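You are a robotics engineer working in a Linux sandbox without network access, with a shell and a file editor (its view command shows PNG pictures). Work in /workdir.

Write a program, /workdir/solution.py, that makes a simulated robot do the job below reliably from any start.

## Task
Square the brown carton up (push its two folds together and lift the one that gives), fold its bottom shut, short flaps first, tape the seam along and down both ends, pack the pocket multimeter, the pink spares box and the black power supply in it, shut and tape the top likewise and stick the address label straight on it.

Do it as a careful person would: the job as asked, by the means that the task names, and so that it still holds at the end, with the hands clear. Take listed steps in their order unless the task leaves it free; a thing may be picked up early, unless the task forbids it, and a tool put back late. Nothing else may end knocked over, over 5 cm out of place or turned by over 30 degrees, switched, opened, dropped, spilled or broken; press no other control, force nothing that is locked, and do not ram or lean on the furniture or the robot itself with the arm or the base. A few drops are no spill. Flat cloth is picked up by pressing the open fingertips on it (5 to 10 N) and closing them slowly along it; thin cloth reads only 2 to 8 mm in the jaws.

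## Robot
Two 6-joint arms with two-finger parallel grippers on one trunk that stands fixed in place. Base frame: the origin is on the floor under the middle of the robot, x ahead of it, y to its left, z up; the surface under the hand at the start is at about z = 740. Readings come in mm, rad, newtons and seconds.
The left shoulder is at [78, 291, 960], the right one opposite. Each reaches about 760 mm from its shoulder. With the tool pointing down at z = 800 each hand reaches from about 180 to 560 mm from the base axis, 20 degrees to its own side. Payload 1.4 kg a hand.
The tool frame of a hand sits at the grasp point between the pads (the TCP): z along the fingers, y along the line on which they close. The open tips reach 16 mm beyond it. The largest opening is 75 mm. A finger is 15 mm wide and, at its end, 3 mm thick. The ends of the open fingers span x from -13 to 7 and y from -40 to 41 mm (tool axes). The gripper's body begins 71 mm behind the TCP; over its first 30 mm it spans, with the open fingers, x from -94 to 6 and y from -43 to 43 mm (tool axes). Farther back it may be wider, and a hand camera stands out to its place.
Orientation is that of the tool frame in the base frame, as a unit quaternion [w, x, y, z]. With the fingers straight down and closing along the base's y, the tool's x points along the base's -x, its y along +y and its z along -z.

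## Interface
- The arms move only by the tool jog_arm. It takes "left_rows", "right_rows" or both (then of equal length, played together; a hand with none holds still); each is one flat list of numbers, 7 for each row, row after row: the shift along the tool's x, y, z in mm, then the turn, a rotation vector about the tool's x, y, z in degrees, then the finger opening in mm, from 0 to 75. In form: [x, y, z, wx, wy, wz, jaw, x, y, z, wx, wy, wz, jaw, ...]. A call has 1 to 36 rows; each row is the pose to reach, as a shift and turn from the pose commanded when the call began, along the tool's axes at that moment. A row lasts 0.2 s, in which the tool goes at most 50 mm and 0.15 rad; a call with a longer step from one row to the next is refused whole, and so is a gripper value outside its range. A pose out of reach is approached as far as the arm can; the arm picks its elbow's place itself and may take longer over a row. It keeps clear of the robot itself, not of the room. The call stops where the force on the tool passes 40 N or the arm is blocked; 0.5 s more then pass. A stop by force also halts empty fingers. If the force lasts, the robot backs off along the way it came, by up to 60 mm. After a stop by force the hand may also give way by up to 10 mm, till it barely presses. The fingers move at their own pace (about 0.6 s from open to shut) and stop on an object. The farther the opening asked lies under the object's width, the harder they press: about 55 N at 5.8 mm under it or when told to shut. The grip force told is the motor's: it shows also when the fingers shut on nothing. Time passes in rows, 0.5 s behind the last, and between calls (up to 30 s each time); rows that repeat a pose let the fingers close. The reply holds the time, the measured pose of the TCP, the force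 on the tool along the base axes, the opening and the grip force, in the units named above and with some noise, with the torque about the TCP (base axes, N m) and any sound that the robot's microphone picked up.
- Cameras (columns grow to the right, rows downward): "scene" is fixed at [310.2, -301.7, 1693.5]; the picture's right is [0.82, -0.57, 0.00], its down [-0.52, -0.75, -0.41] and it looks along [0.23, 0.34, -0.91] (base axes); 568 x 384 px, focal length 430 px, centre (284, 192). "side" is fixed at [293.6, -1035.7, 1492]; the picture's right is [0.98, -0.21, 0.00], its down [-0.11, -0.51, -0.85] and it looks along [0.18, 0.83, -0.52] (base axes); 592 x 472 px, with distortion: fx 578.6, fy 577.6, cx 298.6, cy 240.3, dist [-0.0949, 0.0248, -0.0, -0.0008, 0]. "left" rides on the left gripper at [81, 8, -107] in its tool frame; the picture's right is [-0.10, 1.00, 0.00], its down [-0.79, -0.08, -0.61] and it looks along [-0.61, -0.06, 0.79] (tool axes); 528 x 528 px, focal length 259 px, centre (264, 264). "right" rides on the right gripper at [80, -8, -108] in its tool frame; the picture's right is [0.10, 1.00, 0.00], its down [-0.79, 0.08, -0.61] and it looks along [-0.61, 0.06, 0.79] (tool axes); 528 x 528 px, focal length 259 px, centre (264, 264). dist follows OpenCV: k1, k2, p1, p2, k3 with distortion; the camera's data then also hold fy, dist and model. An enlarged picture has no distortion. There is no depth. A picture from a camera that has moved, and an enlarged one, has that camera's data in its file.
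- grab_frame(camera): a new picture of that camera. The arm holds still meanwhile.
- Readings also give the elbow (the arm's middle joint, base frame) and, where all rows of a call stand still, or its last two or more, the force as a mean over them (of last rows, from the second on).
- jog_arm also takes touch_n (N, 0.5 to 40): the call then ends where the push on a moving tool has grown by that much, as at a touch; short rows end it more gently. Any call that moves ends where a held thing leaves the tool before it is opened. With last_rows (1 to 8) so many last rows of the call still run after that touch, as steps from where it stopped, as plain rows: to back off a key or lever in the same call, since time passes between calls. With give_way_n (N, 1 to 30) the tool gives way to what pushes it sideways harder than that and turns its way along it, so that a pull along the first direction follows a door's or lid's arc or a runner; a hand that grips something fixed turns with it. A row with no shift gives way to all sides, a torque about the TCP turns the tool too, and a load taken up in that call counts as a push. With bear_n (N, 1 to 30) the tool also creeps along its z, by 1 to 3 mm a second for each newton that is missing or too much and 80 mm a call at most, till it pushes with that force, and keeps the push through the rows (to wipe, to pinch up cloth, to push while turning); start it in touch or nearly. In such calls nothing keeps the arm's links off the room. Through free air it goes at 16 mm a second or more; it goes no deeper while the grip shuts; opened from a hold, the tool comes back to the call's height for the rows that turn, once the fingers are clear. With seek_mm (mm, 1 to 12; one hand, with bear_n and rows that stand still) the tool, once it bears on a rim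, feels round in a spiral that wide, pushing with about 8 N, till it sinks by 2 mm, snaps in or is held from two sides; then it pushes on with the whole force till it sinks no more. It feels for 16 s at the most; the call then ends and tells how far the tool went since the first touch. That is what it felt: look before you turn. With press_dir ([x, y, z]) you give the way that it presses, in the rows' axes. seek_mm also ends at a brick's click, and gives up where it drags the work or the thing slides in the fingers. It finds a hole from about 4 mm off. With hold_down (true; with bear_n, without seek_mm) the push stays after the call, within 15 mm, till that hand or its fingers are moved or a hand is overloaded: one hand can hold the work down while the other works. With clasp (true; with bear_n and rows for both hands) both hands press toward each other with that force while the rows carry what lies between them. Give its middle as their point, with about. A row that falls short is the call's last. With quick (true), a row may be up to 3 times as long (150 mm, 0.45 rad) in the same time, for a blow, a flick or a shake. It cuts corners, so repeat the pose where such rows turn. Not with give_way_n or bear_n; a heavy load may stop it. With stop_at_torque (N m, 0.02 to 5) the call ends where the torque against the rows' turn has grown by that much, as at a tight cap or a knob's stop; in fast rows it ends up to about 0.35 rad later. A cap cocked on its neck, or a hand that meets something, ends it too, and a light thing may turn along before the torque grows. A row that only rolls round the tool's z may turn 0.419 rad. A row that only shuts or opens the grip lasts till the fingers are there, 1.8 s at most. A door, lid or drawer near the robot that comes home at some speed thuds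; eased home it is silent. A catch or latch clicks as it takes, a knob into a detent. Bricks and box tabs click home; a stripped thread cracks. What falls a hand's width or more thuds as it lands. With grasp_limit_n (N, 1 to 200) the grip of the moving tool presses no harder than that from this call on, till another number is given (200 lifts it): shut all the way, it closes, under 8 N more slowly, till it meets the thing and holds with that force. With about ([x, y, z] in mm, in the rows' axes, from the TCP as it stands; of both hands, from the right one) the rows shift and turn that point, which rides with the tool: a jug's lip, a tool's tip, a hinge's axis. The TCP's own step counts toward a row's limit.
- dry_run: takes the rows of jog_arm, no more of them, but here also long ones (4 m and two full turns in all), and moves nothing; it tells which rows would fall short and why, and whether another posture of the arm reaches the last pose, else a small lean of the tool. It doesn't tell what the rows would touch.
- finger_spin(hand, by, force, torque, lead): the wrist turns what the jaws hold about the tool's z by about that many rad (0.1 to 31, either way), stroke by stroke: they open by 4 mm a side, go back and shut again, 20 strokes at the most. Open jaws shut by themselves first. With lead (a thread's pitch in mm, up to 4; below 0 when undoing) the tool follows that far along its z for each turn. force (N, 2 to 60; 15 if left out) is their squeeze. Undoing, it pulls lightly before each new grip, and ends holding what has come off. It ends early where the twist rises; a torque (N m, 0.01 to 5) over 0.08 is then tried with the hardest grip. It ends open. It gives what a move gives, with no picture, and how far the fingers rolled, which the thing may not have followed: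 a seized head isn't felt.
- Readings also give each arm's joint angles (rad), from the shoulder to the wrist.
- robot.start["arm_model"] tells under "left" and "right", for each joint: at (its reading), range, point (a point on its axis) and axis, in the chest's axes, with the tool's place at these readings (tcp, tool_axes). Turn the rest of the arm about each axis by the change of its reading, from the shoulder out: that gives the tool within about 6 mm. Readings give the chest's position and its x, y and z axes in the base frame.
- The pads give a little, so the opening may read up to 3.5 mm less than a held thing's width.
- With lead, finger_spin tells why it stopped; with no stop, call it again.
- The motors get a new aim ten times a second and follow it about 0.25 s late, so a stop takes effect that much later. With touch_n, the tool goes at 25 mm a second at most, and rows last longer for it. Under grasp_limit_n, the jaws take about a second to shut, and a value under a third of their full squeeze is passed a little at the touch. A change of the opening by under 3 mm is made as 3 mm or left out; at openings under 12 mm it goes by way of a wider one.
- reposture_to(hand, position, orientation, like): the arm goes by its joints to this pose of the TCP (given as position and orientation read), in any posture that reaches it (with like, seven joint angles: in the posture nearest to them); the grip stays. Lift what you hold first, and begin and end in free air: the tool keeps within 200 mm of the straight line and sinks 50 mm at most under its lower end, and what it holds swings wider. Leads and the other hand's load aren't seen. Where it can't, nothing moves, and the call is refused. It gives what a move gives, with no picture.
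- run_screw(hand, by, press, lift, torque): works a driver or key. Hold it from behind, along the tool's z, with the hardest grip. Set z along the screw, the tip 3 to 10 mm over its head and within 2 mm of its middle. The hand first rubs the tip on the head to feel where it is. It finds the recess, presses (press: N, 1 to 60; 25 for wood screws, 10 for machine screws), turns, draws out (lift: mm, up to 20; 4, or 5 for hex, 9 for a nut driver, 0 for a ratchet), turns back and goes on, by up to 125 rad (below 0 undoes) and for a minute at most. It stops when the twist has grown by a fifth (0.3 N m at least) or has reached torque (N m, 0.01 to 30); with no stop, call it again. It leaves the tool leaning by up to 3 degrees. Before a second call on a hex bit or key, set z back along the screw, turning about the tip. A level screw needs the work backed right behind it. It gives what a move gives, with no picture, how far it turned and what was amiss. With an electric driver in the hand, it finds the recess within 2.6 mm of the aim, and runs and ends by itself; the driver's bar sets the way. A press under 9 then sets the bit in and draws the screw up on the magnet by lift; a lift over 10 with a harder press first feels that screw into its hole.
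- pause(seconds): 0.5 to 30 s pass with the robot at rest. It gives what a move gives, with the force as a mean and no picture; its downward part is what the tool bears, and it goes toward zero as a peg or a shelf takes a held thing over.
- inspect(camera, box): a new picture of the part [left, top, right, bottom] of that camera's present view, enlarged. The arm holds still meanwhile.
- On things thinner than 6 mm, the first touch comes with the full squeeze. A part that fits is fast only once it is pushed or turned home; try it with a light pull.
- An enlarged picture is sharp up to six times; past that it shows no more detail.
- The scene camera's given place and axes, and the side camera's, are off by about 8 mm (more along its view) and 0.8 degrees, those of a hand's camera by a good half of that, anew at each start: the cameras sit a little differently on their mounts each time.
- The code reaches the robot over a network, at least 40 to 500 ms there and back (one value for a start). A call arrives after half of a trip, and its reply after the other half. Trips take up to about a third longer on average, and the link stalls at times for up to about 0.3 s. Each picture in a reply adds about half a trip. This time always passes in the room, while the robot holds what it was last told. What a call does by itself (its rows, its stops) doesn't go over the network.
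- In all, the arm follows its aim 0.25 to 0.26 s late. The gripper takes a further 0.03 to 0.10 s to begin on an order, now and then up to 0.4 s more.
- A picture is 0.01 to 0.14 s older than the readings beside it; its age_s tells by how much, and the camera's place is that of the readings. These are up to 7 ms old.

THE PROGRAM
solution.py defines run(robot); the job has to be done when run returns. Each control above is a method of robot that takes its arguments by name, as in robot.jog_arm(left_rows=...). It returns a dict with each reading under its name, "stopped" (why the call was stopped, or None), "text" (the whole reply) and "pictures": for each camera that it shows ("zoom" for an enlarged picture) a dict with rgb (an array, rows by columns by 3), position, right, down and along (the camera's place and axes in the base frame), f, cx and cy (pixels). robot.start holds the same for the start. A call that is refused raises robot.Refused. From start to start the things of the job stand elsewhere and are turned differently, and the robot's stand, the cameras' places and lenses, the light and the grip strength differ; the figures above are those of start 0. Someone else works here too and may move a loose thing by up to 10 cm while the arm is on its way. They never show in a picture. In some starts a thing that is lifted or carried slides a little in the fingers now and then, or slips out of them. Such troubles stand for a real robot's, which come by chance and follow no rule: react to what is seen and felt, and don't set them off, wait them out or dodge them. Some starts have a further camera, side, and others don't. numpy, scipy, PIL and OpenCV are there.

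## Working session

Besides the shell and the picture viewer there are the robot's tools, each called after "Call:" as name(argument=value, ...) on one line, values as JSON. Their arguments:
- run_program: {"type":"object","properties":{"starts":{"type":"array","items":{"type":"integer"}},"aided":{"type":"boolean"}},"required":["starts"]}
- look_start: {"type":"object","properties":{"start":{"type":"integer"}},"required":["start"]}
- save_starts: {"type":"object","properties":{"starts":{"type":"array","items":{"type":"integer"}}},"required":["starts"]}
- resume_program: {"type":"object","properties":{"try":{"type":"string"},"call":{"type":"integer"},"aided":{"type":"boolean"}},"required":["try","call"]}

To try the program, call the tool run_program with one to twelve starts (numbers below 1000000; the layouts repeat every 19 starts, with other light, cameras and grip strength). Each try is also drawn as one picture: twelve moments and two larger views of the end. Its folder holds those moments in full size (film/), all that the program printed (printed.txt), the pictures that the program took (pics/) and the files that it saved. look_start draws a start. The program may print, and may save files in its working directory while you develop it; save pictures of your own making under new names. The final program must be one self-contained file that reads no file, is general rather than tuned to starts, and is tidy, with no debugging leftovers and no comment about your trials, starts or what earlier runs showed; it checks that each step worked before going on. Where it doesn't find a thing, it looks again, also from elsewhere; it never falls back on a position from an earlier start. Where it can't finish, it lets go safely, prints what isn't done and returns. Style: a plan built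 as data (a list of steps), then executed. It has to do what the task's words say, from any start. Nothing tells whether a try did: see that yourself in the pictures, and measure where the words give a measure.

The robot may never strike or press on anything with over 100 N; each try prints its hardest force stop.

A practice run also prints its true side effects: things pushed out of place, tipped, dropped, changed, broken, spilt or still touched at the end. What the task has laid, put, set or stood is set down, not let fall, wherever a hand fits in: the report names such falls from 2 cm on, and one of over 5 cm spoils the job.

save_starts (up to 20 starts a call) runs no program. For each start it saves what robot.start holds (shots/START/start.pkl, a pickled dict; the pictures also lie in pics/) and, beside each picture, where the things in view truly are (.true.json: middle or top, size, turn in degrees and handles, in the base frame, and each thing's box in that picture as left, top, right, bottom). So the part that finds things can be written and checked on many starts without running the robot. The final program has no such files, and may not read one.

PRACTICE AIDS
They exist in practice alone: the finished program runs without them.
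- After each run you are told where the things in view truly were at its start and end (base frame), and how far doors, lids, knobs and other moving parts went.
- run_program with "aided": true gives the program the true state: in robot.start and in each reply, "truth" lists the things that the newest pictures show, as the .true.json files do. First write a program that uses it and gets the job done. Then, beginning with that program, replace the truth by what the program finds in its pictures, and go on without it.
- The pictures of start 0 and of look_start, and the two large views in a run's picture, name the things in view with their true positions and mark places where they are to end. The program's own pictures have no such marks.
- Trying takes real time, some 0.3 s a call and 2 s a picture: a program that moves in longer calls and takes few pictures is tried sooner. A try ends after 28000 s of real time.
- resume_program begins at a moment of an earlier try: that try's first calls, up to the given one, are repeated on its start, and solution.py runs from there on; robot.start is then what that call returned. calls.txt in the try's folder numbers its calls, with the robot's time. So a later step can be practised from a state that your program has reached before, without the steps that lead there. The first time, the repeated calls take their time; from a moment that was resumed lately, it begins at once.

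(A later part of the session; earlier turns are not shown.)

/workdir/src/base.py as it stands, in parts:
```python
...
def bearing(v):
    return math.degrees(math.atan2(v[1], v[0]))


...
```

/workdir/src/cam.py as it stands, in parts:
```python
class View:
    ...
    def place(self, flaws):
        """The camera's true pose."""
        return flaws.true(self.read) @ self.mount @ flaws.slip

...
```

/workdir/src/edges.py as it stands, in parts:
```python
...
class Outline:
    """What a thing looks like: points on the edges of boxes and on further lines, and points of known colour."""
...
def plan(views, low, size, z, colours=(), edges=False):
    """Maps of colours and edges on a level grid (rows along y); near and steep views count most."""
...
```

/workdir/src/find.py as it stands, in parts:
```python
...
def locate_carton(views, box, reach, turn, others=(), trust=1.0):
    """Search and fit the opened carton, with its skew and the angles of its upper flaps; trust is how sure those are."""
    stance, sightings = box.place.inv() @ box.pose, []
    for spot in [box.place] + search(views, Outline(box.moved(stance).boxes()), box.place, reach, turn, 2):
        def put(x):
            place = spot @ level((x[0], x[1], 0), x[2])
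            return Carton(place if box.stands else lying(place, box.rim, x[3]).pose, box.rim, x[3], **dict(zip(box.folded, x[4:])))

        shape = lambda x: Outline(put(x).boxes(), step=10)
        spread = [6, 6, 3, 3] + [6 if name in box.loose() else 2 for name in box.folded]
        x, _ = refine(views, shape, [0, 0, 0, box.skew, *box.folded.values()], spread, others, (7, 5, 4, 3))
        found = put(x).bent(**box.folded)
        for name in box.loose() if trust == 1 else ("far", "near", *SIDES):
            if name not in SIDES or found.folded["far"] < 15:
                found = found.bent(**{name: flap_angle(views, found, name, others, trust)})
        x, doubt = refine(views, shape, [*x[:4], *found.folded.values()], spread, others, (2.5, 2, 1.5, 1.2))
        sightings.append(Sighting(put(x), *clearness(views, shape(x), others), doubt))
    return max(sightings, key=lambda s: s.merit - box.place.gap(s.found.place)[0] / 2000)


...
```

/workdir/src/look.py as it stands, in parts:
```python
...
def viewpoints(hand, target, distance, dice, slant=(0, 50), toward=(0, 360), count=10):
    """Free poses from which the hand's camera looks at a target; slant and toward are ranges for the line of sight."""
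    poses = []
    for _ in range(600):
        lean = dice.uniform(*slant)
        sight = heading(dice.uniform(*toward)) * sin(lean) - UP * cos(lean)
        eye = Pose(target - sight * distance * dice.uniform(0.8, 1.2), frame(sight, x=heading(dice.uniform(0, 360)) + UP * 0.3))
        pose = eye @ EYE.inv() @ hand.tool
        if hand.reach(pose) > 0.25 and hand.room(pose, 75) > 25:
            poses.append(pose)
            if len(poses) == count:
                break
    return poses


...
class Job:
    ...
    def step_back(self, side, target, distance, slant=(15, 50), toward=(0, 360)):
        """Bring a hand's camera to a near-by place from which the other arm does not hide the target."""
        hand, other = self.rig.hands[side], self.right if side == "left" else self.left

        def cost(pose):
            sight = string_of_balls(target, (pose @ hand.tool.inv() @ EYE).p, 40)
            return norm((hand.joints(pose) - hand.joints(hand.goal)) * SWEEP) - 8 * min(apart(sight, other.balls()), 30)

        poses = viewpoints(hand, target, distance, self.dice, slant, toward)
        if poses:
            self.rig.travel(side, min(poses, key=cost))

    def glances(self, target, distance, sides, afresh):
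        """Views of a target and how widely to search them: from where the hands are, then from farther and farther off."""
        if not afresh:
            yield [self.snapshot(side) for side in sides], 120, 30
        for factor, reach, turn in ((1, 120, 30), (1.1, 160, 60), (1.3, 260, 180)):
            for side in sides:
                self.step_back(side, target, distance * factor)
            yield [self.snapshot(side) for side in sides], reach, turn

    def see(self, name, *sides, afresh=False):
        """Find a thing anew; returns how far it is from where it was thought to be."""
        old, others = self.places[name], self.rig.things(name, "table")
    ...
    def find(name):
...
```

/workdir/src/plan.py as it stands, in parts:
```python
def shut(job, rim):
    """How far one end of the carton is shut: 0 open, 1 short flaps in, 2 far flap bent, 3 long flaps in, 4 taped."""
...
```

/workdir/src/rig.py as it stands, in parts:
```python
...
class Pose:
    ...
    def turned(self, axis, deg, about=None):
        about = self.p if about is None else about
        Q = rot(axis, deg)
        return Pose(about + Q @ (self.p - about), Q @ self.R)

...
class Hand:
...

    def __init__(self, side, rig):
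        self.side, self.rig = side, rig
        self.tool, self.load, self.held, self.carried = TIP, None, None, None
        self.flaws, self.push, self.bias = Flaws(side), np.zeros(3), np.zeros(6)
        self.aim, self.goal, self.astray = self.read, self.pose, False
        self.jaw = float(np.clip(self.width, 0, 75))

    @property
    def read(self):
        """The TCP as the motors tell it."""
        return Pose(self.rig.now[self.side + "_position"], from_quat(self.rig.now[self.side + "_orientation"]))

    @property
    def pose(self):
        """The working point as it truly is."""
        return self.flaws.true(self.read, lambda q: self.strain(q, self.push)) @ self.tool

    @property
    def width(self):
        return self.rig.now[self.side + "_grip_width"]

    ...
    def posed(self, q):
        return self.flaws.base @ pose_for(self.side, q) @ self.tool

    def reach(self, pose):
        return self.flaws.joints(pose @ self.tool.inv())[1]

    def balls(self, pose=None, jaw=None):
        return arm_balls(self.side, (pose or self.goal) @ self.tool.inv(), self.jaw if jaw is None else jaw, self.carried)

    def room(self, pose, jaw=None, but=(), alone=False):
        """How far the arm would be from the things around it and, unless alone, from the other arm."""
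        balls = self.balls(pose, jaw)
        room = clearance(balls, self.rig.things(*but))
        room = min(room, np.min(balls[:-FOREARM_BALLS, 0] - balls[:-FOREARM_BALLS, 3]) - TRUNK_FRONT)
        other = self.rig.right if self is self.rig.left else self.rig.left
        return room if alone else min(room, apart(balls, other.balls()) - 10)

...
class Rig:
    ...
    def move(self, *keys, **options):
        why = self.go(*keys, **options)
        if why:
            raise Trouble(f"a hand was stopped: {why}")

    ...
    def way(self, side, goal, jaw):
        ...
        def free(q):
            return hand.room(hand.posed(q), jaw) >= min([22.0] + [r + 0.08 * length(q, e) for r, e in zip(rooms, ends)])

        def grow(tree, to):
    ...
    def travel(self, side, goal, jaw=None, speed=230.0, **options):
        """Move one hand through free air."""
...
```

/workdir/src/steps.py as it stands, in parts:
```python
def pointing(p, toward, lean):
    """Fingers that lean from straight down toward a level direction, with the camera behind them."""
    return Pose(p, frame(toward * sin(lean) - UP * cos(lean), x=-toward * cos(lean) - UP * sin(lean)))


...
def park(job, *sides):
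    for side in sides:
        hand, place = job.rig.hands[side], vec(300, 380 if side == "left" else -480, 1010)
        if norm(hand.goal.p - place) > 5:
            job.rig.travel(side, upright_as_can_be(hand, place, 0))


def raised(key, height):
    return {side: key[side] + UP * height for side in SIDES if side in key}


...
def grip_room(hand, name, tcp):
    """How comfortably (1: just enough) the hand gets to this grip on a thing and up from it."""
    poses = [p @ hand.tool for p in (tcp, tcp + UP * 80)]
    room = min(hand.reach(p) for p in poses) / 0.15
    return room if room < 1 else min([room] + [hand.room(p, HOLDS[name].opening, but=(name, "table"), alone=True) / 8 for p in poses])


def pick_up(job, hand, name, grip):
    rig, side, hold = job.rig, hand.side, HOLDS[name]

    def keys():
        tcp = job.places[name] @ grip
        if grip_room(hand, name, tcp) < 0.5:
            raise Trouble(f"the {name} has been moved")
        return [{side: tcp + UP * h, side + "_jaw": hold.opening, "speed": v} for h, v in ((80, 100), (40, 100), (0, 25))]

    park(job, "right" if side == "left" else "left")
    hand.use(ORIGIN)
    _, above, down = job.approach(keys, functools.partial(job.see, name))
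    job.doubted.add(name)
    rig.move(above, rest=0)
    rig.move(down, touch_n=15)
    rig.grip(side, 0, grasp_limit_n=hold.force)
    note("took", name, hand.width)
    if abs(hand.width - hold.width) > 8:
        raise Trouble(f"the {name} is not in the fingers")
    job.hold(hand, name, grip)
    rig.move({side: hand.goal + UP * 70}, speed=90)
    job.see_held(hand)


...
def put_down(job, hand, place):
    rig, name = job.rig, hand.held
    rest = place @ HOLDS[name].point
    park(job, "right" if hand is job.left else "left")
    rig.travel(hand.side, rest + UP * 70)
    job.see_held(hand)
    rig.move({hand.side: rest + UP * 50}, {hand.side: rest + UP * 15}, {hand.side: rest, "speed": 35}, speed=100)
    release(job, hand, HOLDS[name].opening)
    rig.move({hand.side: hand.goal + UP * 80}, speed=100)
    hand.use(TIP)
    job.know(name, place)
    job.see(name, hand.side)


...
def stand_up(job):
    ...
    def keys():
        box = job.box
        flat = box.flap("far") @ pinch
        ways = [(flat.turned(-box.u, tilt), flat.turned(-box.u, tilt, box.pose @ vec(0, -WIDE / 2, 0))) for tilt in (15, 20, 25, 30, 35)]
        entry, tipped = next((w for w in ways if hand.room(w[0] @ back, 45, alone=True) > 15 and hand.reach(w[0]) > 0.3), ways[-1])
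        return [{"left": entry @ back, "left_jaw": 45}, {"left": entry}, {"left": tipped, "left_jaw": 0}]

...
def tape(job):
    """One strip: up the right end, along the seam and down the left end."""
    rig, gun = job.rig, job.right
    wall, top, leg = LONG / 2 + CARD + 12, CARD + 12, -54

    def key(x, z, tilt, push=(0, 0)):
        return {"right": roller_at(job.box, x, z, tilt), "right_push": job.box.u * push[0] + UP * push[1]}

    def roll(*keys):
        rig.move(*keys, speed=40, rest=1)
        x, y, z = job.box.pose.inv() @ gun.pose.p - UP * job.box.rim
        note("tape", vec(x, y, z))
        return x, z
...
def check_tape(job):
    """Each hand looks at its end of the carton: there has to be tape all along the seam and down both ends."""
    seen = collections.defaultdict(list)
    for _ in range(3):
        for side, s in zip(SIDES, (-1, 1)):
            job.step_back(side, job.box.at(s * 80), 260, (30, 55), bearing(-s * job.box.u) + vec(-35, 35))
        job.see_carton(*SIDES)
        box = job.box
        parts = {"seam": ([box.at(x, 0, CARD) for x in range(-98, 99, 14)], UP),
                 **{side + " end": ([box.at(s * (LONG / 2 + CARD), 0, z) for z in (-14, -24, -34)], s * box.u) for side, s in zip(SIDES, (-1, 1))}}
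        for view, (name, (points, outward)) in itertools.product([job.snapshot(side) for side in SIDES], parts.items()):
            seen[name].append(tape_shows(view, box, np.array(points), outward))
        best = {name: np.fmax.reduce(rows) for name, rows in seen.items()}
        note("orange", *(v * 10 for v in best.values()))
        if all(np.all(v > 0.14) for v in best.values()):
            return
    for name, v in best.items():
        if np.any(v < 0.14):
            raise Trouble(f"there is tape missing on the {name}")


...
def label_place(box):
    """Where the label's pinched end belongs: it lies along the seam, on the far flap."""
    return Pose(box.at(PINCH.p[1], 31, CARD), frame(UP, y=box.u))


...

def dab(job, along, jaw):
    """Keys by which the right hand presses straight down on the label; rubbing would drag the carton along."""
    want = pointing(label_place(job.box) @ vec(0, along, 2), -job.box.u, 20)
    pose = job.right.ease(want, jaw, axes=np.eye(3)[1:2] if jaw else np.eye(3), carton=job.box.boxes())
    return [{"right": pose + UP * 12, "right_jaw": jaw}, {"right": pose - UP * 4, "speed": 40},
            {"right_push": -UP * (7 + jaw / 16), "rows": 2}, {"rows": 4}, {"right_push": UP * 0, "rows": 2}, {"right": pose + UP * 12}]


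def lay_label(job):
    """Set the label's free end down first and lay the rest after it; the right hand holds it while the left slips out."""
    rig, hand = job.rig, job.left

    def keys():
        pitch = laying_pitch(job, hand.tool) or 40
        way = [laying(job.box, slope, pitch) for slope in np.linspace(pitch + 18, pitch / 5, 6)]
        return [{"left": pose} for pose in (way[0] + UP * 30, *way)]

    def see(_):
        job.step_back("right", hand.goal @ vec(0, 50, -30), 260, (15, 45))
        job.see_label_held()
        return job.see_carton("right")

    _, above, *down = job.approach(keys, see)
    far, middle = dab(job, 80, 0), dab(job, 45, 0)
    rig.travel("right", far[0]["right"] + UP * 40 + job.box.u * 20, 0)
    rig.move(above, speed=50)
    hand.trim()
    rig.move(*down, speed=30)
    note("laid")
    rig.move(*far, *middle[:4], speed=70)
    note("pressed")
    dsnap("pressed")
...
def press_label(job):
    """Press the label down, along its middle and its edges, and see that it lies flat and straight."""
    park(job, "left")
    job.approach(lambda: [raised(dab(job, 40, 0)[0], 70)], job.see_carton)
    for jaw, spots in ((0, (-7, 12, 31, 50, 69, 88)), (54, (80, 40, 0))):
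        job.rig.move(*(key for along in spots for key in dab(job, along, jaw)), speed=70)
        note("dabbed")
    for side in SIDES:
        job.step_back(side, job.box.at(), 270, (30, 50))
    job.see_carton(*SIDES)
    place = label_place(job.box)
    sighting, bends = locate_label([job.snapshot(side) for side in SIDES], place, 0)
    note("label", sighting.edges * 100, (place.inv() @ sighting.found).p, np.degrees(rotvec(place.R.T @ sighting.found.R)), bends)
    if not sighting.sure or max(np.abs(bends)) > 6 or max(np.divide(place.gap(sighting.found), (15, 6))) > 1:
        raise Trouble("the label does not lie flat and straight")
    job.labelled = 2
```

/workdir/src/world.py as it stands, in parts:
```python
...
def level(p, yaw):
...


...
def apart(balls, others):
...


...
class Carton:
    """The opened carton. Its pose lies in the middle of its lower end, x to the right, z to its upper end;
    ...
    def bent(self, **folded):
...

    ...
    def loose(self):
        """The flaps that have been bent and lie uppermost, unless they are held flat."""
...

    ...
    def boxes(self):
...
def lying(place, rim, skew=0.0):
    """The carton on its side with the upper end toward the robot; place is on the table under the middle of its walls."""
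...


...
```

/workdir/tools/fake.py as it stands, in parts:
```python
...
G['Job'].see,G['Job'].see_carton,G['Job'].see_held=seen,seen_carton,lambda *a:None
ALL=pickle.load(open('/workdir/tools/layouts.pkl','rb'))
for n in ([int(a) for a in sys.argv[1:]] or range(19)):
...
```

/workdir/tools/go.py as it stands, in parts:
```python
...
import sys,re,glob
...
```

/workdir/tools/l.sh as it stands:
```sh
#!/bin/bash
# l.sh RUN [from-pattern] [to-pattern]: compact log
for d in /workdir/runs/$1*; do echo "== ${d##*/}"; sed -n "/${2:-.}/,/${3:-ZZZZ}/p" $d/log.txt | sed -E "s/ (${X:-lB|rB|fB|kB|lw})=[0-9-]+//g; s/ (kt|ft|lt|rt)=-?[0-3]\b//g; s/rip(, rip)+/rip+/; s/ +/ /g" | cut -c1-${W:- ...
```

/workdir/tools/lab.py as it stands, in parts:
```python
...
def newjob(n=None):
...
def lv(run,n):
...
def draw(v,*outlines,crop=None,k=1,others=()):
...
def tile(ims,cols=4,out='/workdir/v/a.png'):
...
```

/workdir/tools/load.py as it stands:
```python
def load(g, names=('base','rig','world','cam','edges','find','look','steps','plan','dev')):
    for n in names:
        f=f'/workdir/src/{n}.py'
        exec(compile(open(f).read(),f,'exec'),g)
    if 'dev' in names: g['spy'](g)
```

```bash
cd /workdir; python3 - <<'E'
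s=open('src/steps.py').read()
s=s.replace("    wall, top, leg = LONG / 2 + CARD + 12, CARD + 12, -54\n","    wall, top, leg = LONG / 2 + CARD + 12, CARD + 12, -46 if job.taped else -51\n")
s=s.replace('''        for side, s in zip(SIDES, (-1, 1)):
            job.step_back(side, job.box.at(s * 80), 260, (30, 55), bearing(-s * job.box.u) + vec(-35, 35))
''','''        for side, s, askew in zip(SIDES, (-1, 1), ((-35, 35), (-62, -30))):
            job.step_back(side, job.box.at(s * LONG / 2, 0, -20), 240, (35, 65), bearing(-s * job.box.u) + vec(*askew))
''').replace("box.at(s * (LONG / 2 + CARD), 0, z) for z in (-14, -24, -34)","box.at(s * (LONG / 2 + CARD + 3), 0, z) for z in (-14, -23, -32)")
open('src/steps.py','w').write(s)
s=open('src/look.py').read()
s=s.replace("for _ in range(600):","for _ in range(1500):")
open('src/look.py','w').write(s)
s=open('src/find.py').read()
s=s.replace('''for name in box.loose() if trust == 1 else ("far", "near", *SIDES):''','''for name in box.loose() if trust == 1 or box.folded["near"] > 36 else ("far", "near", *SIDES):''')
open('src/find.py','w').write(s)
s=open('src/plan.py').read()
s=s.replace('''        box = job.box
        ways = [Carton(box.place, box.rim), lying(box.place, box.rim), lying(box.place @ level((0, 0, 0), 180), box.rim)]
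''','''        box, rim = job.box, ON_BOTTOM if job.taped else ON_FLAPS
        ways = [box.bent(near=angle, far=angle) for angle in (52, 90) if shut(job, box.rim) == 3]
        if ON_BOTTOM not in job.taped:
            ways += [Carton(box.place, rim), lying(box.place, rim), lying(box.place @ level((0, 0, 0), 180), rim)]
''')
open('src/plan.py','w').write(s)
E
python3 - <<'E'
s=open('/workdir/tools/fake.py').read()
s=s.replace("ALL=pickle.load","""G['Job'].see_label_held=lambda s:None; G['locate_label']=lambda v,p,d:(G['Sighting'](p,1,1,[0]*3),np.zeros(2)); G['tape_shows']=lambda v,b,p,o:np.ones(len(p)) if (G['unit'](v.pose.p-p.mean(0))@o>.25) else np.full(len(p),np.nan)
def loc(views,outline,place,*a):
    job=G['JOB'][0]
    if outline is G['INSIDE_LOOKS'][G['METER']] and job.right.jaw==75 and getattr(job,'k',0): place=job.box.place@Pose((3,-47,0))
    job.k=1; return G['Sighting'](place,1,1,[0]*3)
G['locate']=loc
def shot(self,side,bare=False):
    h=self.rig.hands[side]
    class V: pose=h.goal@h.tool.inv()@G['EYE']
    return V
G['Job'].snapshot=shot
ALL=pickle.load""")
open('/workdir/tools/fake.py','w').write(s)
E
python3 tools/go.py label 1; (python3 tools/fake.py 0 1 2 3 4 5 6 7 8 9 > /tmp/w/f1.txt 2>&1 &  python3 tools/fake.py 10 11 12 13 14 15 16 17 18 > /tmp/w/f2.txt 2>&1; wait); cat /tmp/w/f1.txt /tmp/w/f2.txt
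```

```text
0 1139s cpu42 [ 410. -170.]  
     lay_label:730 arms -4 
     lay_label:735 arms 2
1 1095s cpu36 [ 415. -170.]  
     lay_label:730 arms -2 
     lay_label:735 arms 2
pack the black power supply: the black power supply is out of reach
2 718s cpu29 [ 420. -170.]  ('TROUBLE', 'ps', Trouble('the black power supply is out of reach'))
3 1174s cpu45 [ 415. -170.]  
     pick_up:95 l hits stand -36 (139, 156, 867, 19) 
     pick_up:97 l hits stand -48 (139, 156, 854, 19) 
     pick_up:98 l hits stand -48 (139, 156, 805, 19) 
     pick_up:99 l hits stand -48 (139, 156, 787, 19) 
     pick_up:104 l hits stand -47 (140, 155, 802, 19) 
     pick_up:104 l hits address label 1 (321, 156, 827, 14) 
     put_down:121 l hits stand -37 (150, 160, 862, 19) 
     put_down:121 l hits address label -8 (392, 181, 823, 14) 
     lay_label:730 arms -5 
     lay_label:735 arms 2
4 1170s cpu42 [ 405. -170.]  
     stand_up:313 l hits stand 0 (157, -113, 899, 15) 
     fold:353 l hits address label -3 (468, -47, 815, 2) 
     lay_label:730 arms -3 
     lay_label:735 arms 2
5 1179s cpu38 [ 415. -170.]  
     lay_label:730 arms -1 
     lay_label:735 arms 2
6 1144s cpu41 [ 405. -170.]  
     lay_label:730 arms -5 
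     lay_label:735 arms 2
7 1145s cpu43 [ 410. -170.]  
     lay_label:730 arms -4 
     lay_label:735 arms 2
8 1149s cpu42 [ 415. -170.]  
     lay_label:730 arms -5 
     lay_label:735 arms 2
9 1085s cpu40 [ 415. -170.]  
     slide_flat_carton:233 arms -70 
     pick_up:104 l hits address label -6 (431, 94, 808, 14) 
     lay_label:730 arms -5 
     lay_label:735 arms 2
10 1129s cpu39 [ 415. -170.]  
     lay_label:730 arms -1 
     lay_label:735 arms 2
11 1199s cpu49 [ 405. -220.]  
     pick_up:97 l hits address label -12 (326, 43, 805, 2) 
     pick_up:98 l hits pink spares box 3 (244, 57, 772, 2) 
     pick_up:98 l hits address label -39 (361, 52, 777, 2) 
     pick_up:99 l hits address label -39 (346, 74, 777, 2) 
     pick_up:104 l hits stand 3 (185, 100, 828, 14) 
     pick_up:104 l hits address label -27 (330, 94, 791, 2) 
     fold:353 arms -18 
     fold_short_flaps:366 arms -9 
     lay_label:730 arms -5 
     lay_label:735 arms 2
12 1192s cpu38 [ 445. -170.]  
     put_down:123 l hits address label 1 (559, 72, 816, 14) 
     lay_label:730 arms -4 
     lay_label:730 r reach -0.02 [  11   50   49   89   73 -111] 
     lay_label:735 r reach 0.04 [  12   49   53   86   73 -110] 
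     lay_label:735 arms 2 
     press_label:749 r reach -0.04 [  17   43   53   90   71 -108] 
     press_label:751 r reach 0.02 [  18   42   57   87   71 -107]
13 1150s cpu35 [ 430. -170.]  
     lay_label:730 arms -5 
     lay_label:735 arms 2 
     press_label:749 r reach 0.04 [  18   38   62   85   70 -104]
14 1145s cpu36 [ 416. -170.]  
     lay_label:730 arms -5 
     lay_label:735 arms 2
15 1218s cpu44 [ 455. -170.]  
     slide_flat_carton:233 arms -39 
     slide_flat_carton:233 r reach 0.03 [ 65  45  24  33  52 -28] 
     slide_flat_carton:233 r hits stand -18 (115, 295, 1002, 15) 
     slide_flat_carton:233 r hits pink spares box -7 (412, 154, 758, 2) 
     slide_flat_carton:233 r hits black power supply 3 (447, 203, 771, 2) 
     lay_label:730 r reach -0.09 [  12   55   39   93   74 -111] 
     lay_label:730 arms -3 
     lay_label:735 r reach -0.02 [  12   53   45   89   74 -110] 
     lay_label:735 arms 2 
     press_label:749 r reach -0.08 [  18   47   47   93   72 -108] 
     press_label:751 r reach -0.02 [  18   45   52   89   72 -108]
16 1162s cpu39 [ 415. -170.]  
     lay_label:730 arms -1 
     lay_label:735 arms 2
17 1133s cpu39 [ 415. -170.]  
     lay_label:730 arms -5 
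     lay_label:735 arms 2
18 1154s cpu43 [ 405. -160.]  
     lay_label:730 arms -2 
     lay_label:735 arms 1
```

```bash
cd /workdir; sed -n '95p;97,99p;104p;233p;730p;735p' src/steps.py; cat > /tmp/w/d1.py <<'E'
exec(open('/workdir/tools/lab.py').read())
for n in (3,11,9,15):
    job=newjob(n); print(n,job.edge,{k[-6:]:(p.p[:2].round().tolist(),round(bearing(p.R[:,0]))) for k,p in job.places.items()})
E
python3 /tmp/w/d1.py; python3 tools/go.py square 1; sed -i 's/^ALL=pickle.load/if os.environ.get("V"):\n    pu=G["pick_up"]; G["pick_up"]=lambda job,hand,name,grip:(print("pick",hand.side,name,job.places[name].p,grip.p,grip.R[:,2],G["grip_room"](hand,name,job.places[name]@grip)),pu(job,hand,name,grip))\nALL=pickle.load/' tools/fake.py; V=1 python3 tools/fake.py 3 15
```

```text
    _, above, down = job.approach(keys, functools.partial(job.see, name))
    rig.move(above, rest=0)
    rig.move(down, touch_n=15)
    rig.grip(side, 0, grasp_limit_n=hold.force)
    rig.move({side: hand.goal + UP * 70}, speed=90)
    _, on = job.approach(lambda: [raised(tips(job.places[FLAT]), 110), tips(job.places[FLAT])], functools.partial(job.see, FLAT))
    rig.travel("right", far[0]["right"] + UP * 40 + job.box.u * 20, 0)
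    rig.move(*far, *middle[:4], speed=70)
3 180 {'imeter': ([281.0, 144.0], 1), 'es box': ([283.0, 43.0], 101), 'supply': ([408.0, 39.0], 6), ' label': ([397.0, 182.0], -101), 'pe gun': ([510.0, -554.0], 14), 'eaflet': ([666.0, -116.0], -91), 'carton': ([360.0, -172.0], -93)}
11 156 {'imeter': ([227.0, 108.0], -5), 'es box': ([227.0, 11.0], -86), 'supply': ([521.0, 86.0], 23), ' label': ([339.0, 60.0], -84), 'pe gun': ([464.0, -589.0], 3), 'eaflet': ([601.0, -246.0], -84), 'carton': ([275.0, -180.0], -56)}
9 150 {'imeter': ([390.0, 99.0], -167), 'es box': ([222.0, -18.0], 116), 'supply': ([363.0, -24.0], -154), ' label': ([498.0, 63.0], -88), 'pe gun': ([379.0, -574.0], 31), 'eaflet': ([606.0, -289.0], -92), 'carton': ([349.0, -237.0], -84)}
15 345 {'imeter': ([522.0, 100.0], -87), 'es box': ([474.0, -19.0], 7), 'supply': ([679.0, -35.0], -122), ' label': ([662.0, 105.0], -103), 'pe gun': ([599.0, -545.0], 16), 'eaflet': ([774.0, -288.0], -82), 'carton': ([511.0, -199.0], -61)}
pick right tape gun [ 510.3 -553.7  740. ] [-88.  -25.5  26. ] [ 0.5  0.  -0.9] 5.515104315859801
pick right black power supply [408.  39. 740.] [ 0.   0.  22.9] [ 0.5  0.  -0.9] 3.062221856919381
pick left pink spares box [283.  43. 740.] [22.   1.2 25.6] [-0.7 -0.1 -0.7] 2.3003170097652816
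pick left pocket multimeter [281. 144. 740.] [ 0.   2.4 29.8] [ 0.7 -0.1 -0.7] 0.7733026877327672
3 206s cpu17 [ 415. -170.]  
     pick_up:95 l hits stand -36 (139, 156, 867, 19) 
     pick_up:97 l hits stand -48 (139, 156, 854, 19) 
     pick_up:98 l hits stand -48 (139, 156, 805, 19) 
     pick_up:99 l hits stand -48 (139, 156, 787, 19) 
     pick_up:104 l hits stand -47 (140, 155, 802, 19) 
     pick_up:104 l hits address label 1 (321, 156, 827, 14) 
     put_down:121 l hits stand -37 (150, 160, 862, 19) 
     put_down:121 l hits address label -8 (392, 181, 823, 14)
pick right tape gun [ 598.6 -545.3  740. ] [-88.  -25.5  26. ] [ 0.5  0.  -0.9] 2.9227852441035225
pick right pink spares box [474. -19. 740.] [ 0.   0.  20.3] [ 0.8  0.  -0.5] 2.9967357462815083
pick right black power supply [679. -35. 740.] [22.  -2.4 28.7] [-0.7  0.1 -0.7] 1.438336631238561
15 186s cpu14 [ 455. -170.]  
     slide_flat_carton:233 arms -39 
     slide_flat_carton:233 r reach 0.03 [ 65  45  24  33  52 -28] 
     slide_flat_carton:233 r hits stand -18 (115, 295, 1002, 15) 
     slide_flat_carton:233 r hits pink spares box -7 (412, 154, 758, 2) 
     slide_flat_carton:233 r hits black power supply 3 (447, 203, 771, 2)
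```

```bash
cd /workdir; python3 - <<'E'
s=open('src/steps.py').read()
s=s.replace("return room if room < 1 else min(","return room if room < 0.5 else min(")
a=s.index("def dab("); b=s.index("def lay_label")
s=s[:a]+'''def dab(job, along, across=0, jaw=0, tilt=0):
    """Keys by which the right hand presses straight down on the label; rubbing would drag the carton along."""
    hand, box = job.right, job.box
    poses = [pointing(label_place(box) @ vec(across, along, 2), box.t, lean).turned(box.t, tilt) for lean in range(0, 40, 5)]
    pose = next((p for p in poses if hand.reach(p + UP * 60) > 0.25), poses[-1])
    return [{"right": pose + UP * 12, "right_jaw": jaw}, {"right": pose - UP * 4, "speed": 40},
            {"right_push": -UP * 8, "rows": 2}, {"rows": 4}, {"right_push": UP * 0, "rows": 2}, {"right": pose + UP * 12}]


'''+s[b:]
s=s.replace("dab(job, 80, 0), dab(job, 45, 0)","dab(job, 80, tilt=15), dab(job, 47, tilt=15)")
s=s.replace('''raised(dab(job, 40, 0)[0], 70)], job.see_carton)
    for jaw, spots in ((0, (-7, 12, 31, 50, 69, 88)), (54, (80, 40, 0))):
        job.rig.move(*(key for along in spots for key in dab(job, along, jaw)), speed=70)
''','''raised(dab(job, 40)[0], 70)], job.see_carton)
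    for across in (0, -26, 26):
        job.rig.move(*(key for along in (78, 40, 2) for key in dab(job, along, across, 18)), speed=70)
''')
open('src/steps.py','w').write(s)
s=open('src/rig.py').read()
s=s.replace('''            return hand.room(hand.posed(q), jaw) >= min([22.0] + [r + 0.08 * length(q, e) for r, e in zip(rooms, ends)])
''','''            needs = [max(r, r * math.exp(-length(q, e) / 120)) + 0.08 * length(q, e) for r, e in zip(rooms, ends)]
            return hand.room(hand.posed(q), jaw) >= min(22.0, *needs)
''')
s=s.replace('''        other = self.rig.right if self is self.rig.left else self.rig.left
        return room if alone else min(room, apart(balls, other.balls()) - 10)''','''        return room if alone else min(room, apart(balls, self.other.balls()) - 10)''')
s=s.replace('''    @property
    def read(self):''','''    @property
    def other(self):
        return self.rig.right if self is self.rig.left else self.rig.left

    @property
    def read(self):''')
open('src/rig.py','w').write(s)
s=open('src/look.py').read()
s=s.replace('''        hand, other = self.rig.hands[side], self.right if side == "left" else self.left
''','''        hand = self.rig.hands[side]
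''').replace("apart(sight, other.balls())","apart(sight, hand.other.balls())")
s=s.replace('''            for side in sides:
                self.rig.travel(side, keys[0][side], keys[0].get(side + "_jaw", 0))
''','''            for side in sides:
                hand = self.rig.hands[side]
                if side == sides[0] and apart(hand.balls(keys[0][side]), hand.other.balls()) < 12:
                    park(self, hand.other.side)
                self.rig.travel(side, keys[0][side], keys[0].get(side + "_jaw", 0))
''')
open('src/look.py','w').write(s)
s=open('src/steps.py').read()
s=s.replace('park(job, "right" if side == "left" else "left")','park(job, hand.other.side)').replace('park(job, "right" if hand is job.left else "left")','park(job, hand.other.side)')
open('src/steps.py','w').write(s)
E
python3 tools/go.py label 3 060_start0 ps
```

```text
['MARK ps call 391']
```

Call:
resume_program(try="060_start0", call=391, aided=true)

```text
start 0: the program ran to its end; ended at 1473 s after 175 calls; force stops 0; side effects: none; picture: runs/061_start0/film.png
truly, at the start (base frame, mm): pocket multimeter middle [516.0, 271.0, 754.0], turned -132.0 degrees; brown carton inside top [474.0, -66.0, 818.0], turned -89.0 degrees; pink spares box middle [389.0, 198.0, 754.0], turned 136.0 degrees; black power supply middle [501.0, 120.0, 755.0], turned 1.0 degrees; address label middle [629.0, 182.0, 815.0], turned -87.0 degrees; brown carton front bottom flap middle [430.0, -67.0, 742.0], turned to 0.0 degrees (shut 90.0, open 0.0); brown carton left bottom flap middle [433.0, -32.0, 748.0], turned to 0.0 degrees (shut 90.0, open 0.0); brown carton back bottom flap middle [432.0, -217.0, 751.0], turned to 0.0 degrees (shut 90.0, open 0.0); brown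 carton right bottom flap middle [436.0, -252.0, 744.0], turned to -0.0 degrees (shut 90.0, open 0.0); brown carton left wall middle [516.0, -31.0, 748.0], turned to 2.0 degrees (shut 90.0, open 0.0); brown carton back wall middle [518.0, -216.0, 751.0], turned to 178.0 degrees (shut 90.0, open 0.0); brown carton right wall middle [519.0, -251.0, 744.0], turned to 2.0 degrees (shut 90.0, open 0.0); brown carton left top flap middle [598.0, -29.0, 748.0], turned to 0.0 degrees (shut 90.0, open 0.0); brown carton front top flap middle [602.0, -65.0, 742.0], turned to 0.0 degrees (shut 90.0, open 0.0); brown carton back top flap middle [605.0, -214.0, 751.0], turned to 0.0 degrees (shut 90.0, open 0.0); brown carton right top flap middle [601.0, -250.0, 744.0], turned to -0.0 degrees (shut 90.0, open 0.0)
truly, at the end (base frame, mm): brown carton middle [498.0, -130.0, 790.0], turned -63.0 degrees; pocket multimeter middle [392.0, -194.0, 762.0], turned 27.0 degrees; pink spares box middle [438.0, -120.0, 761.0], turned -152.0 degrees; address label middle [459.0, -158.0, 840.0], turned -152.0 degrees; brown carton back top flap middle [399.0, -189.0, 838.0], turned to 90.2 degrees (shut 90.0, open 0.0); brown carton left top flap middle [399.0, -102.0, 834.0], turned to 90.0 degrees (shut 90.0, open 0.0); brown carton back wall middle [365.0, -206.0, 790.0], turned to 92.5 degrees (shut 90.0, open 0.0); brown carton front top flap middle [464.0, -148.0, 838.0], turned to 90.3 degrees (shut 90.0, open 0.0); brown carton right top flap middle [464.0, -235.0, 834.0], turned to 90.0 degrees (shut 90.0, open 0.0); brown carton left wall middle [380.0, -69.0, 790.0], turned to 87.5 degrees (shut 90.0, open 0.0); brown carton back bottom flap middle [399.0, -189.0, 742.0],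 turned to 90.0 degrees (shut 90.0, open 0.0); brown carton left bottom flap middle [399.0, -102.0, 745.0], turned to 89.7 degrees (shut 90.0, open 0.0); brown carton right wall middle [483.0, -268.0, 790.0], turned to 87.5 degrees (shut 90.0, open 0.0); brown carton front bottom flap middle [464.0, -148.0, 742.0], turned to 90.0 degrees (shut 90.0, open 0.0); label feeder middle [655.0, 184.0, 777.0], turned -87.0 degrees
truly, parts that move: brown carton front bottom flap turns from 90 (shut) to 0 (open) degrees: 0 at the start, 0 to 90.3 on the way, 90 at the end; brown carton left bottom flap turns from 90 (shut) to 0 (open) degrees: 0 at the start, 0 to 90 on the way, 89.7 at the end; brown carton back bottom flap turns from 90 (shut) to 0 (open) degrees: 0 at the start, 0 to 90.3 on the way, 90 at the end; brown carton right bottom flap turns from 90 (shut) to 0 (open) degrees: -0 at the start, -0 to 90 on the way, 89.7 at the end; brown carton left wall turns from 90 (shut) to 0 (open) degrees: 2 at the start, 2 to 87.5 on the way, 87.5 at the end; brown carton back wall turns from 90 (shut) to 0 (open) degrees: 178 at the start, 92.5 to 178 on the way, 92.5 at the end; brown carton right wall turns from 90 (shut) to 0 (open) degrees: 2 at the start, 2 to 87.5 on the way, 87.5 at the end; brown carton left top flap turns from 90 (shut) to 0 (open) degrees: 0 at the start, 0 to 139.8 on the way, 90 at the end
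fold the top's long flaps: the long flaps are caught
```

```bash
cd /workdir; tools/l.sh 061 | sed -E 's/ C 49[0-9] -1[23][0-9] 790 -6[23] 90//; s/ kt=90 ft=90 lt=90 rt=90//' | cut -c1-150
```

```text
== 061_start0
 see box p1 e0.56 d0.2 moved [1.7 0.3] skew -3/2 [-2 -1 -1 2] 1s
fold lm1,1,0 F-4,4,2 rm0,-2,-1 F5,-4,0 lt=26 rt=26
fold lm0,1,-1 F-4,6,3 rm1,-5,-1 F1,-1,2 lt=59 rt=59
fold lm-1,3,-3 F1,0,3 rm3,-5,-1 F2,-1,6 lt=105 rt=104
fold lm-1,0,-1 F5,-6,2 rm1,1,-1 F-4,2,3 lt=140 rt=137
 see box p3 e0.51 d0.1 moved [1.3 0. ] skew -2/2 [87 84 0 0] lt=85 rt=83 2s
MARK short2 call 407 t=1034
 see box p5 e0.58 d0.1 moved [1.4 0.3] skew -3/2 [87 83 0 1] lt=85 rt=83 2s
held 2.8 lm0,0,-1 F0,0,0 rm0,1,1 F0,-1,2 lt=94 rt=94
tucked lm-1,0,-1 F2,-2,5 rm0,1,1 F0,0,2 ft=60 lt=94 rt=94
 see box p7 e0.55 d0.1 moved [0.5 0.2] skew -2/3 [90 84 0 32] ft=32 lt=88 rt=83 1s
MARK tuck2 call 420 t=1075
 see box p9 e0.49 d0.6 moved [2.6 0.3] skew -2/3 [90 84 -2 35] ft=32 lt=88 rt=83 1s
fold lm6,3,2 F6,6,12 rm-5,-4,-1 F-6,-3,1 ft=42 lt=88 rt=83
fold lm16,0,7 F6,6,17 rm-4,-4,-1 F-5,0,-1 kt=4 ft=60 lt=89 rt=86
TROUBLE long2 the long flaps are caught
 at lm16,0,7 F6,6,17 rm-4,-4,-1 F-5,0,-1 kt=4 ft=60 lt=89 rt=86
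MARK trouble1 call 429 t=1099
 see box p12 e0.56 d0.2 moved [2.7 0.1] skew -3/2 [90 86 0 46] ft=45 lt=89 rt=87 1s
 see box p12 e0.39 d0.2 moved [2.9 0. ] skew -2/2 [-1 1 0 46] ft=45 lt=89 rt=87 1s
 see box p12 e0.24 d0.9 UNSURE moved [76.4 0.4] skew 1/2 [ 3 -1 60 25] ft=45 lt=89 rt=87 1s
 see box p12 e0.20 d0.6 UNSURE moved [83.5 1.3] skew 3/2 [ 2 2 5 -1] ft=45 lt=89 rt=87 1s
 see box p14 e0.55 d0.5 moved [2.4 0.2] skew -2/2 [90 86 0 50] ft=45 lt=89 rt=87 1s
fold lm-2,2,-4 F1,0,2 rm0,-1,-1 F-5,0,-1 kt=4 ft=62 lt=89 rt=87
fold lm-6,6,-6 F0,6,14 rm1,-1,-1 F-4,0,1 kt=5 ft=90 lt=90 rt=90
fold lm-5,5,-5 F5,7,14 rm0,-1,-2 F-9,-1,4 kt=43 ft=90 lt=90 rt=90
fold lm-4,6,-6 F2,3,15 rm-1,-3,-2 F-1,0,7
 see box p16 e0.52 d0.2 moved [0.1 0.4] skew -2/2 [89 88 53 53] kt=53 ft=53 lt=89 rt=89 1s
MARK long2 call 456 t=1178
 see gun p18 e0.73 c0.49 d0.1 moved [2.4 0.2] 
took tape gun 21.8 lm1,-1,0 F0,0,0 rm1,0,0 F1,-1,1 kt=53 ft=53 lt=89 rt=89
held 83.5 [-0.3 0.2 -1.9] -1.7 lm1,-1,0 F1,0,0 rm1,-1,-2 F0,0,-6 kt=53 ft=53 lt=89 rt=89
 see box p20 e0.40 d0.3 moved [6.3 0.2] skew -2/2 [89 88 53 53] kt=53 ft=53 lt=89 rt=89 1s
held 81.9 [ 0.5 -0.7 -2.3] -2.0 lm-9,9,-9 F-5,4,24 rm2,-1,1 F1,0,-4
tape [134.1 0.3 -45.2] lm-9,9,-9 F-5,4,24 rm1,0,1 F0,-1,-4
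tape [129.5 2.5 -45.1] rip lm-9,9,-9 F-4,4,24 rm6,-6,1 F3,-6,-5
tape [128.4 3. -3.7] rip lm-9,9,-9 F-4,5,24 rm6,-5,1 F7,-4,-4
tape [105.3 2.5 23.2] lm-9,9,-9 F-3,4,24 rm3,0,3 F2,-2,-4
tape [106.8 3.9 15.7] rip lm-9,9,-9 F-4,5,22 rm5,-1,2 F0,-1,6
tape [81.1 1.8 16. ] rip lm-9,9,-9 F-4,4,25 rm0,4,1 F3,-2,7
tape [ 9.4 2.4 15.9] rip+ lm-9,9,-9 F-4,4,24 rm2,2,0 F0,-2,6
tape [-95.9 2. 12.4] rip+ lm-4,0,0 F0,2,24 rm-1,6,-3 F0,0,3
tape [-103.4 2.2 11.5] lm-4,0,0 F0,0,23 rm0,6,-4 F1,-2,4
tape [-111.8 3.6 11.3] lm-4,0,0 F0,1,22 rm0,8,-4 F-1,-4,5
tape [-139.4 5. -10.8] lm-4,-1,0 F0,0,23 rm-8,27,-26 F0,-2,-3
tape [-124.7 2.4 -7.7] rip lm-4,-1,0 F0,0,23 rm2,2,0 F-3,8,-4
tape [-124.9 2.8 -45.4] rip lm-4,-1,0 F1,1,23 rm2,2,1 F-4,6,-3
tape [-206.7 3. -47. ] lm-4,-1,0 F0,0,23 rm2,2,3 F0,-1,-7
held 80.4 [0.7 0.3 0.1] 0.9 lm0,0,-1 F1,0,0 rm1,-1,1 F-2,2,-4
 see gun p23 e0.71 c0.41 d0.1 moved [1.6 0.3] 
 see box p24 e0.41 d0.1 moved [6. 1.3] skew -3/2 [89 89 91 93] 1s
orange [8.6 8.6 8.4 8.8 8.6 8.8 8.8 8.6 8.6 8.6 8.2 8.1 8.2 8. 7.3] [6.9 6.3 6.3] [6.5 5.9 6.1] lm0,1,0 F-2,1,-1 rm0,-1,-1 F2,-2,-1 kt=90 ft
MARK tape2 call 506 t=1310
 see gun p28 e0.68 c0.84 d0.4 moved [3.6 0.4] 
took tape gun 21.8 lm0,-1,-1 F1,0,0 rm0,-1,0 F1,-1,2
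held 88.4 [-0.7 0.1 -0.7] 0.0 lm0,-1,-1 F0,0,0 rm1,-1,-1 F1,-1,-5
held 86.2 [-0.4 0.2 -1. ] -0.1 lm0,-1,-1 F1,0,0 rm1,1,2 F-5,4,-4
 see gun p31 e0.66 c0.82 d0.4 moved [4.9 0.3] 
MARK back call 521 t=1342
way 15 0 -1 25 lm0,-1,-1 F1,0,0 rm-1,0,-3 F1,0,-1
 see label p32 e0.93 c0.44 d0.4 moved [0.7 1.1] 
way 15 0 -1 25 lm0,0,0 F1,0,0 rm1,-1,1 F-3,-1,0
pinched 0.3 lm1,1,2 F0,-1,-1 rm1,-1,1 F-2,-1,0
MARK got call 529 t=1370
hangs 72.7 [-2.4 -2. 0.6] -0.9 [-0.1 12.9 2.9] lm0,1,-2 F0,0,0 rm1,-1,-1 F-2,0,-1
 see box p34 e0.33 d0.5 moved [0.7 1.8] skew -3/2 [89 89 91 93] 1s
 see box p35 e0.45 d0.5 moved [2.3 1.5] skew -3/2 [89 89 89 93] 1s
laid lm1,0,1 F0,-1,2 rm0,0,1 F-2,-1,0
pressed lm0,1,0 F2,-2,0 rm0,0,0 F-2,0,12
away lm0,1,-2 F1,-1,-1 rm0,1,-2 F0,0,-1
MARK laid call 543 t=1409
 see box p37 e0.33 d0.2 moved [6.1 0.8] skew -1/2 [89 89 92 90] 1s
dabbed lm1,-1,0 F0,0,0 rm1,-1,-1 F-1,0,-1
dabbed lm1,-1,0 F0,0,0 rm1,0,-2 F0,0,-1
dabbed lm1,-1,0 F0,0,0 rm0,0,-1 F-1,0,-1
 see box p38 e0.22 d0.1 UNSURE moved [5.8 1.5] skew -1/2 [89 89 92 90] 1s
 see box p40 e0.32 d0.1 moved [7. 1.6] skew -2/2 [88 89 90 93] 1s
 see box p42 e0.39 d0.1 moved [7.2 1.3] skew -3/2 [87 90 89 93] 1s
label 82.5 [ 2.4 3.9 -0.8] [0. 0. 0.8] [-0.2 -0.5 -2. ] lm0,0,-1 F1,0,-1 rm0,-1,0 F2,1,1
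MARK label call 566 t=1470
```

View /workdir/runs/061_start0/film.png

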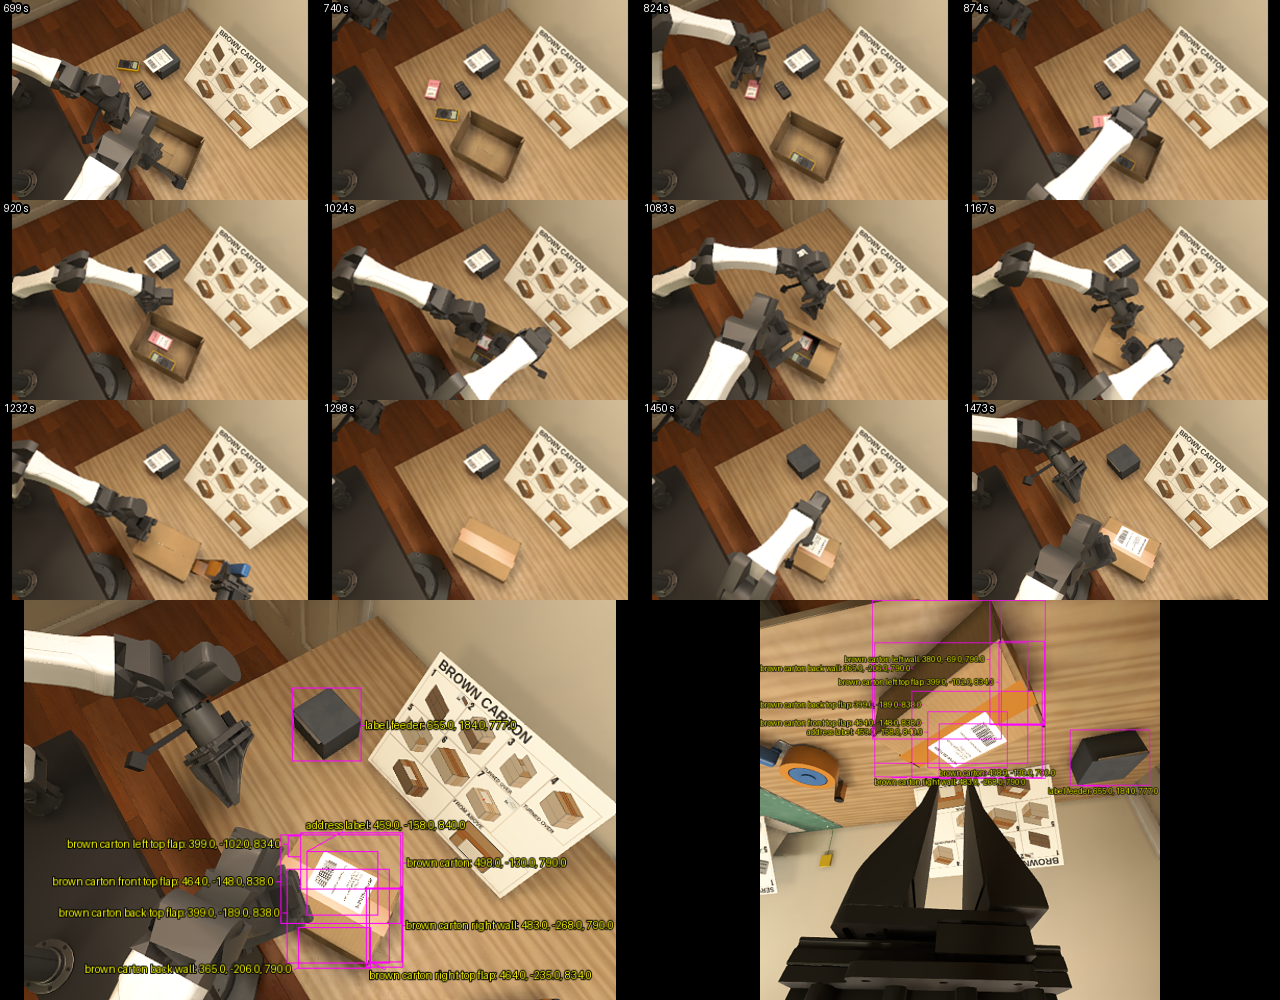

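```bash
cd /workdir; cat > /tmp/w/c1.py <<'E'
exec(open('/workdir/tools/lab.py').read())
ims=[]
for n in (37,38,39,40,41,43):
    v=lv('061_start0',n); box=v.d['box']; ims.append(draw(v,Outline(box.boxes(),step=5),crop=(box.at(0,0,-30),170),k=1))
tile(ims,3)
E
python3 /tmp/w/c1.py
```

```text
(no output)
```

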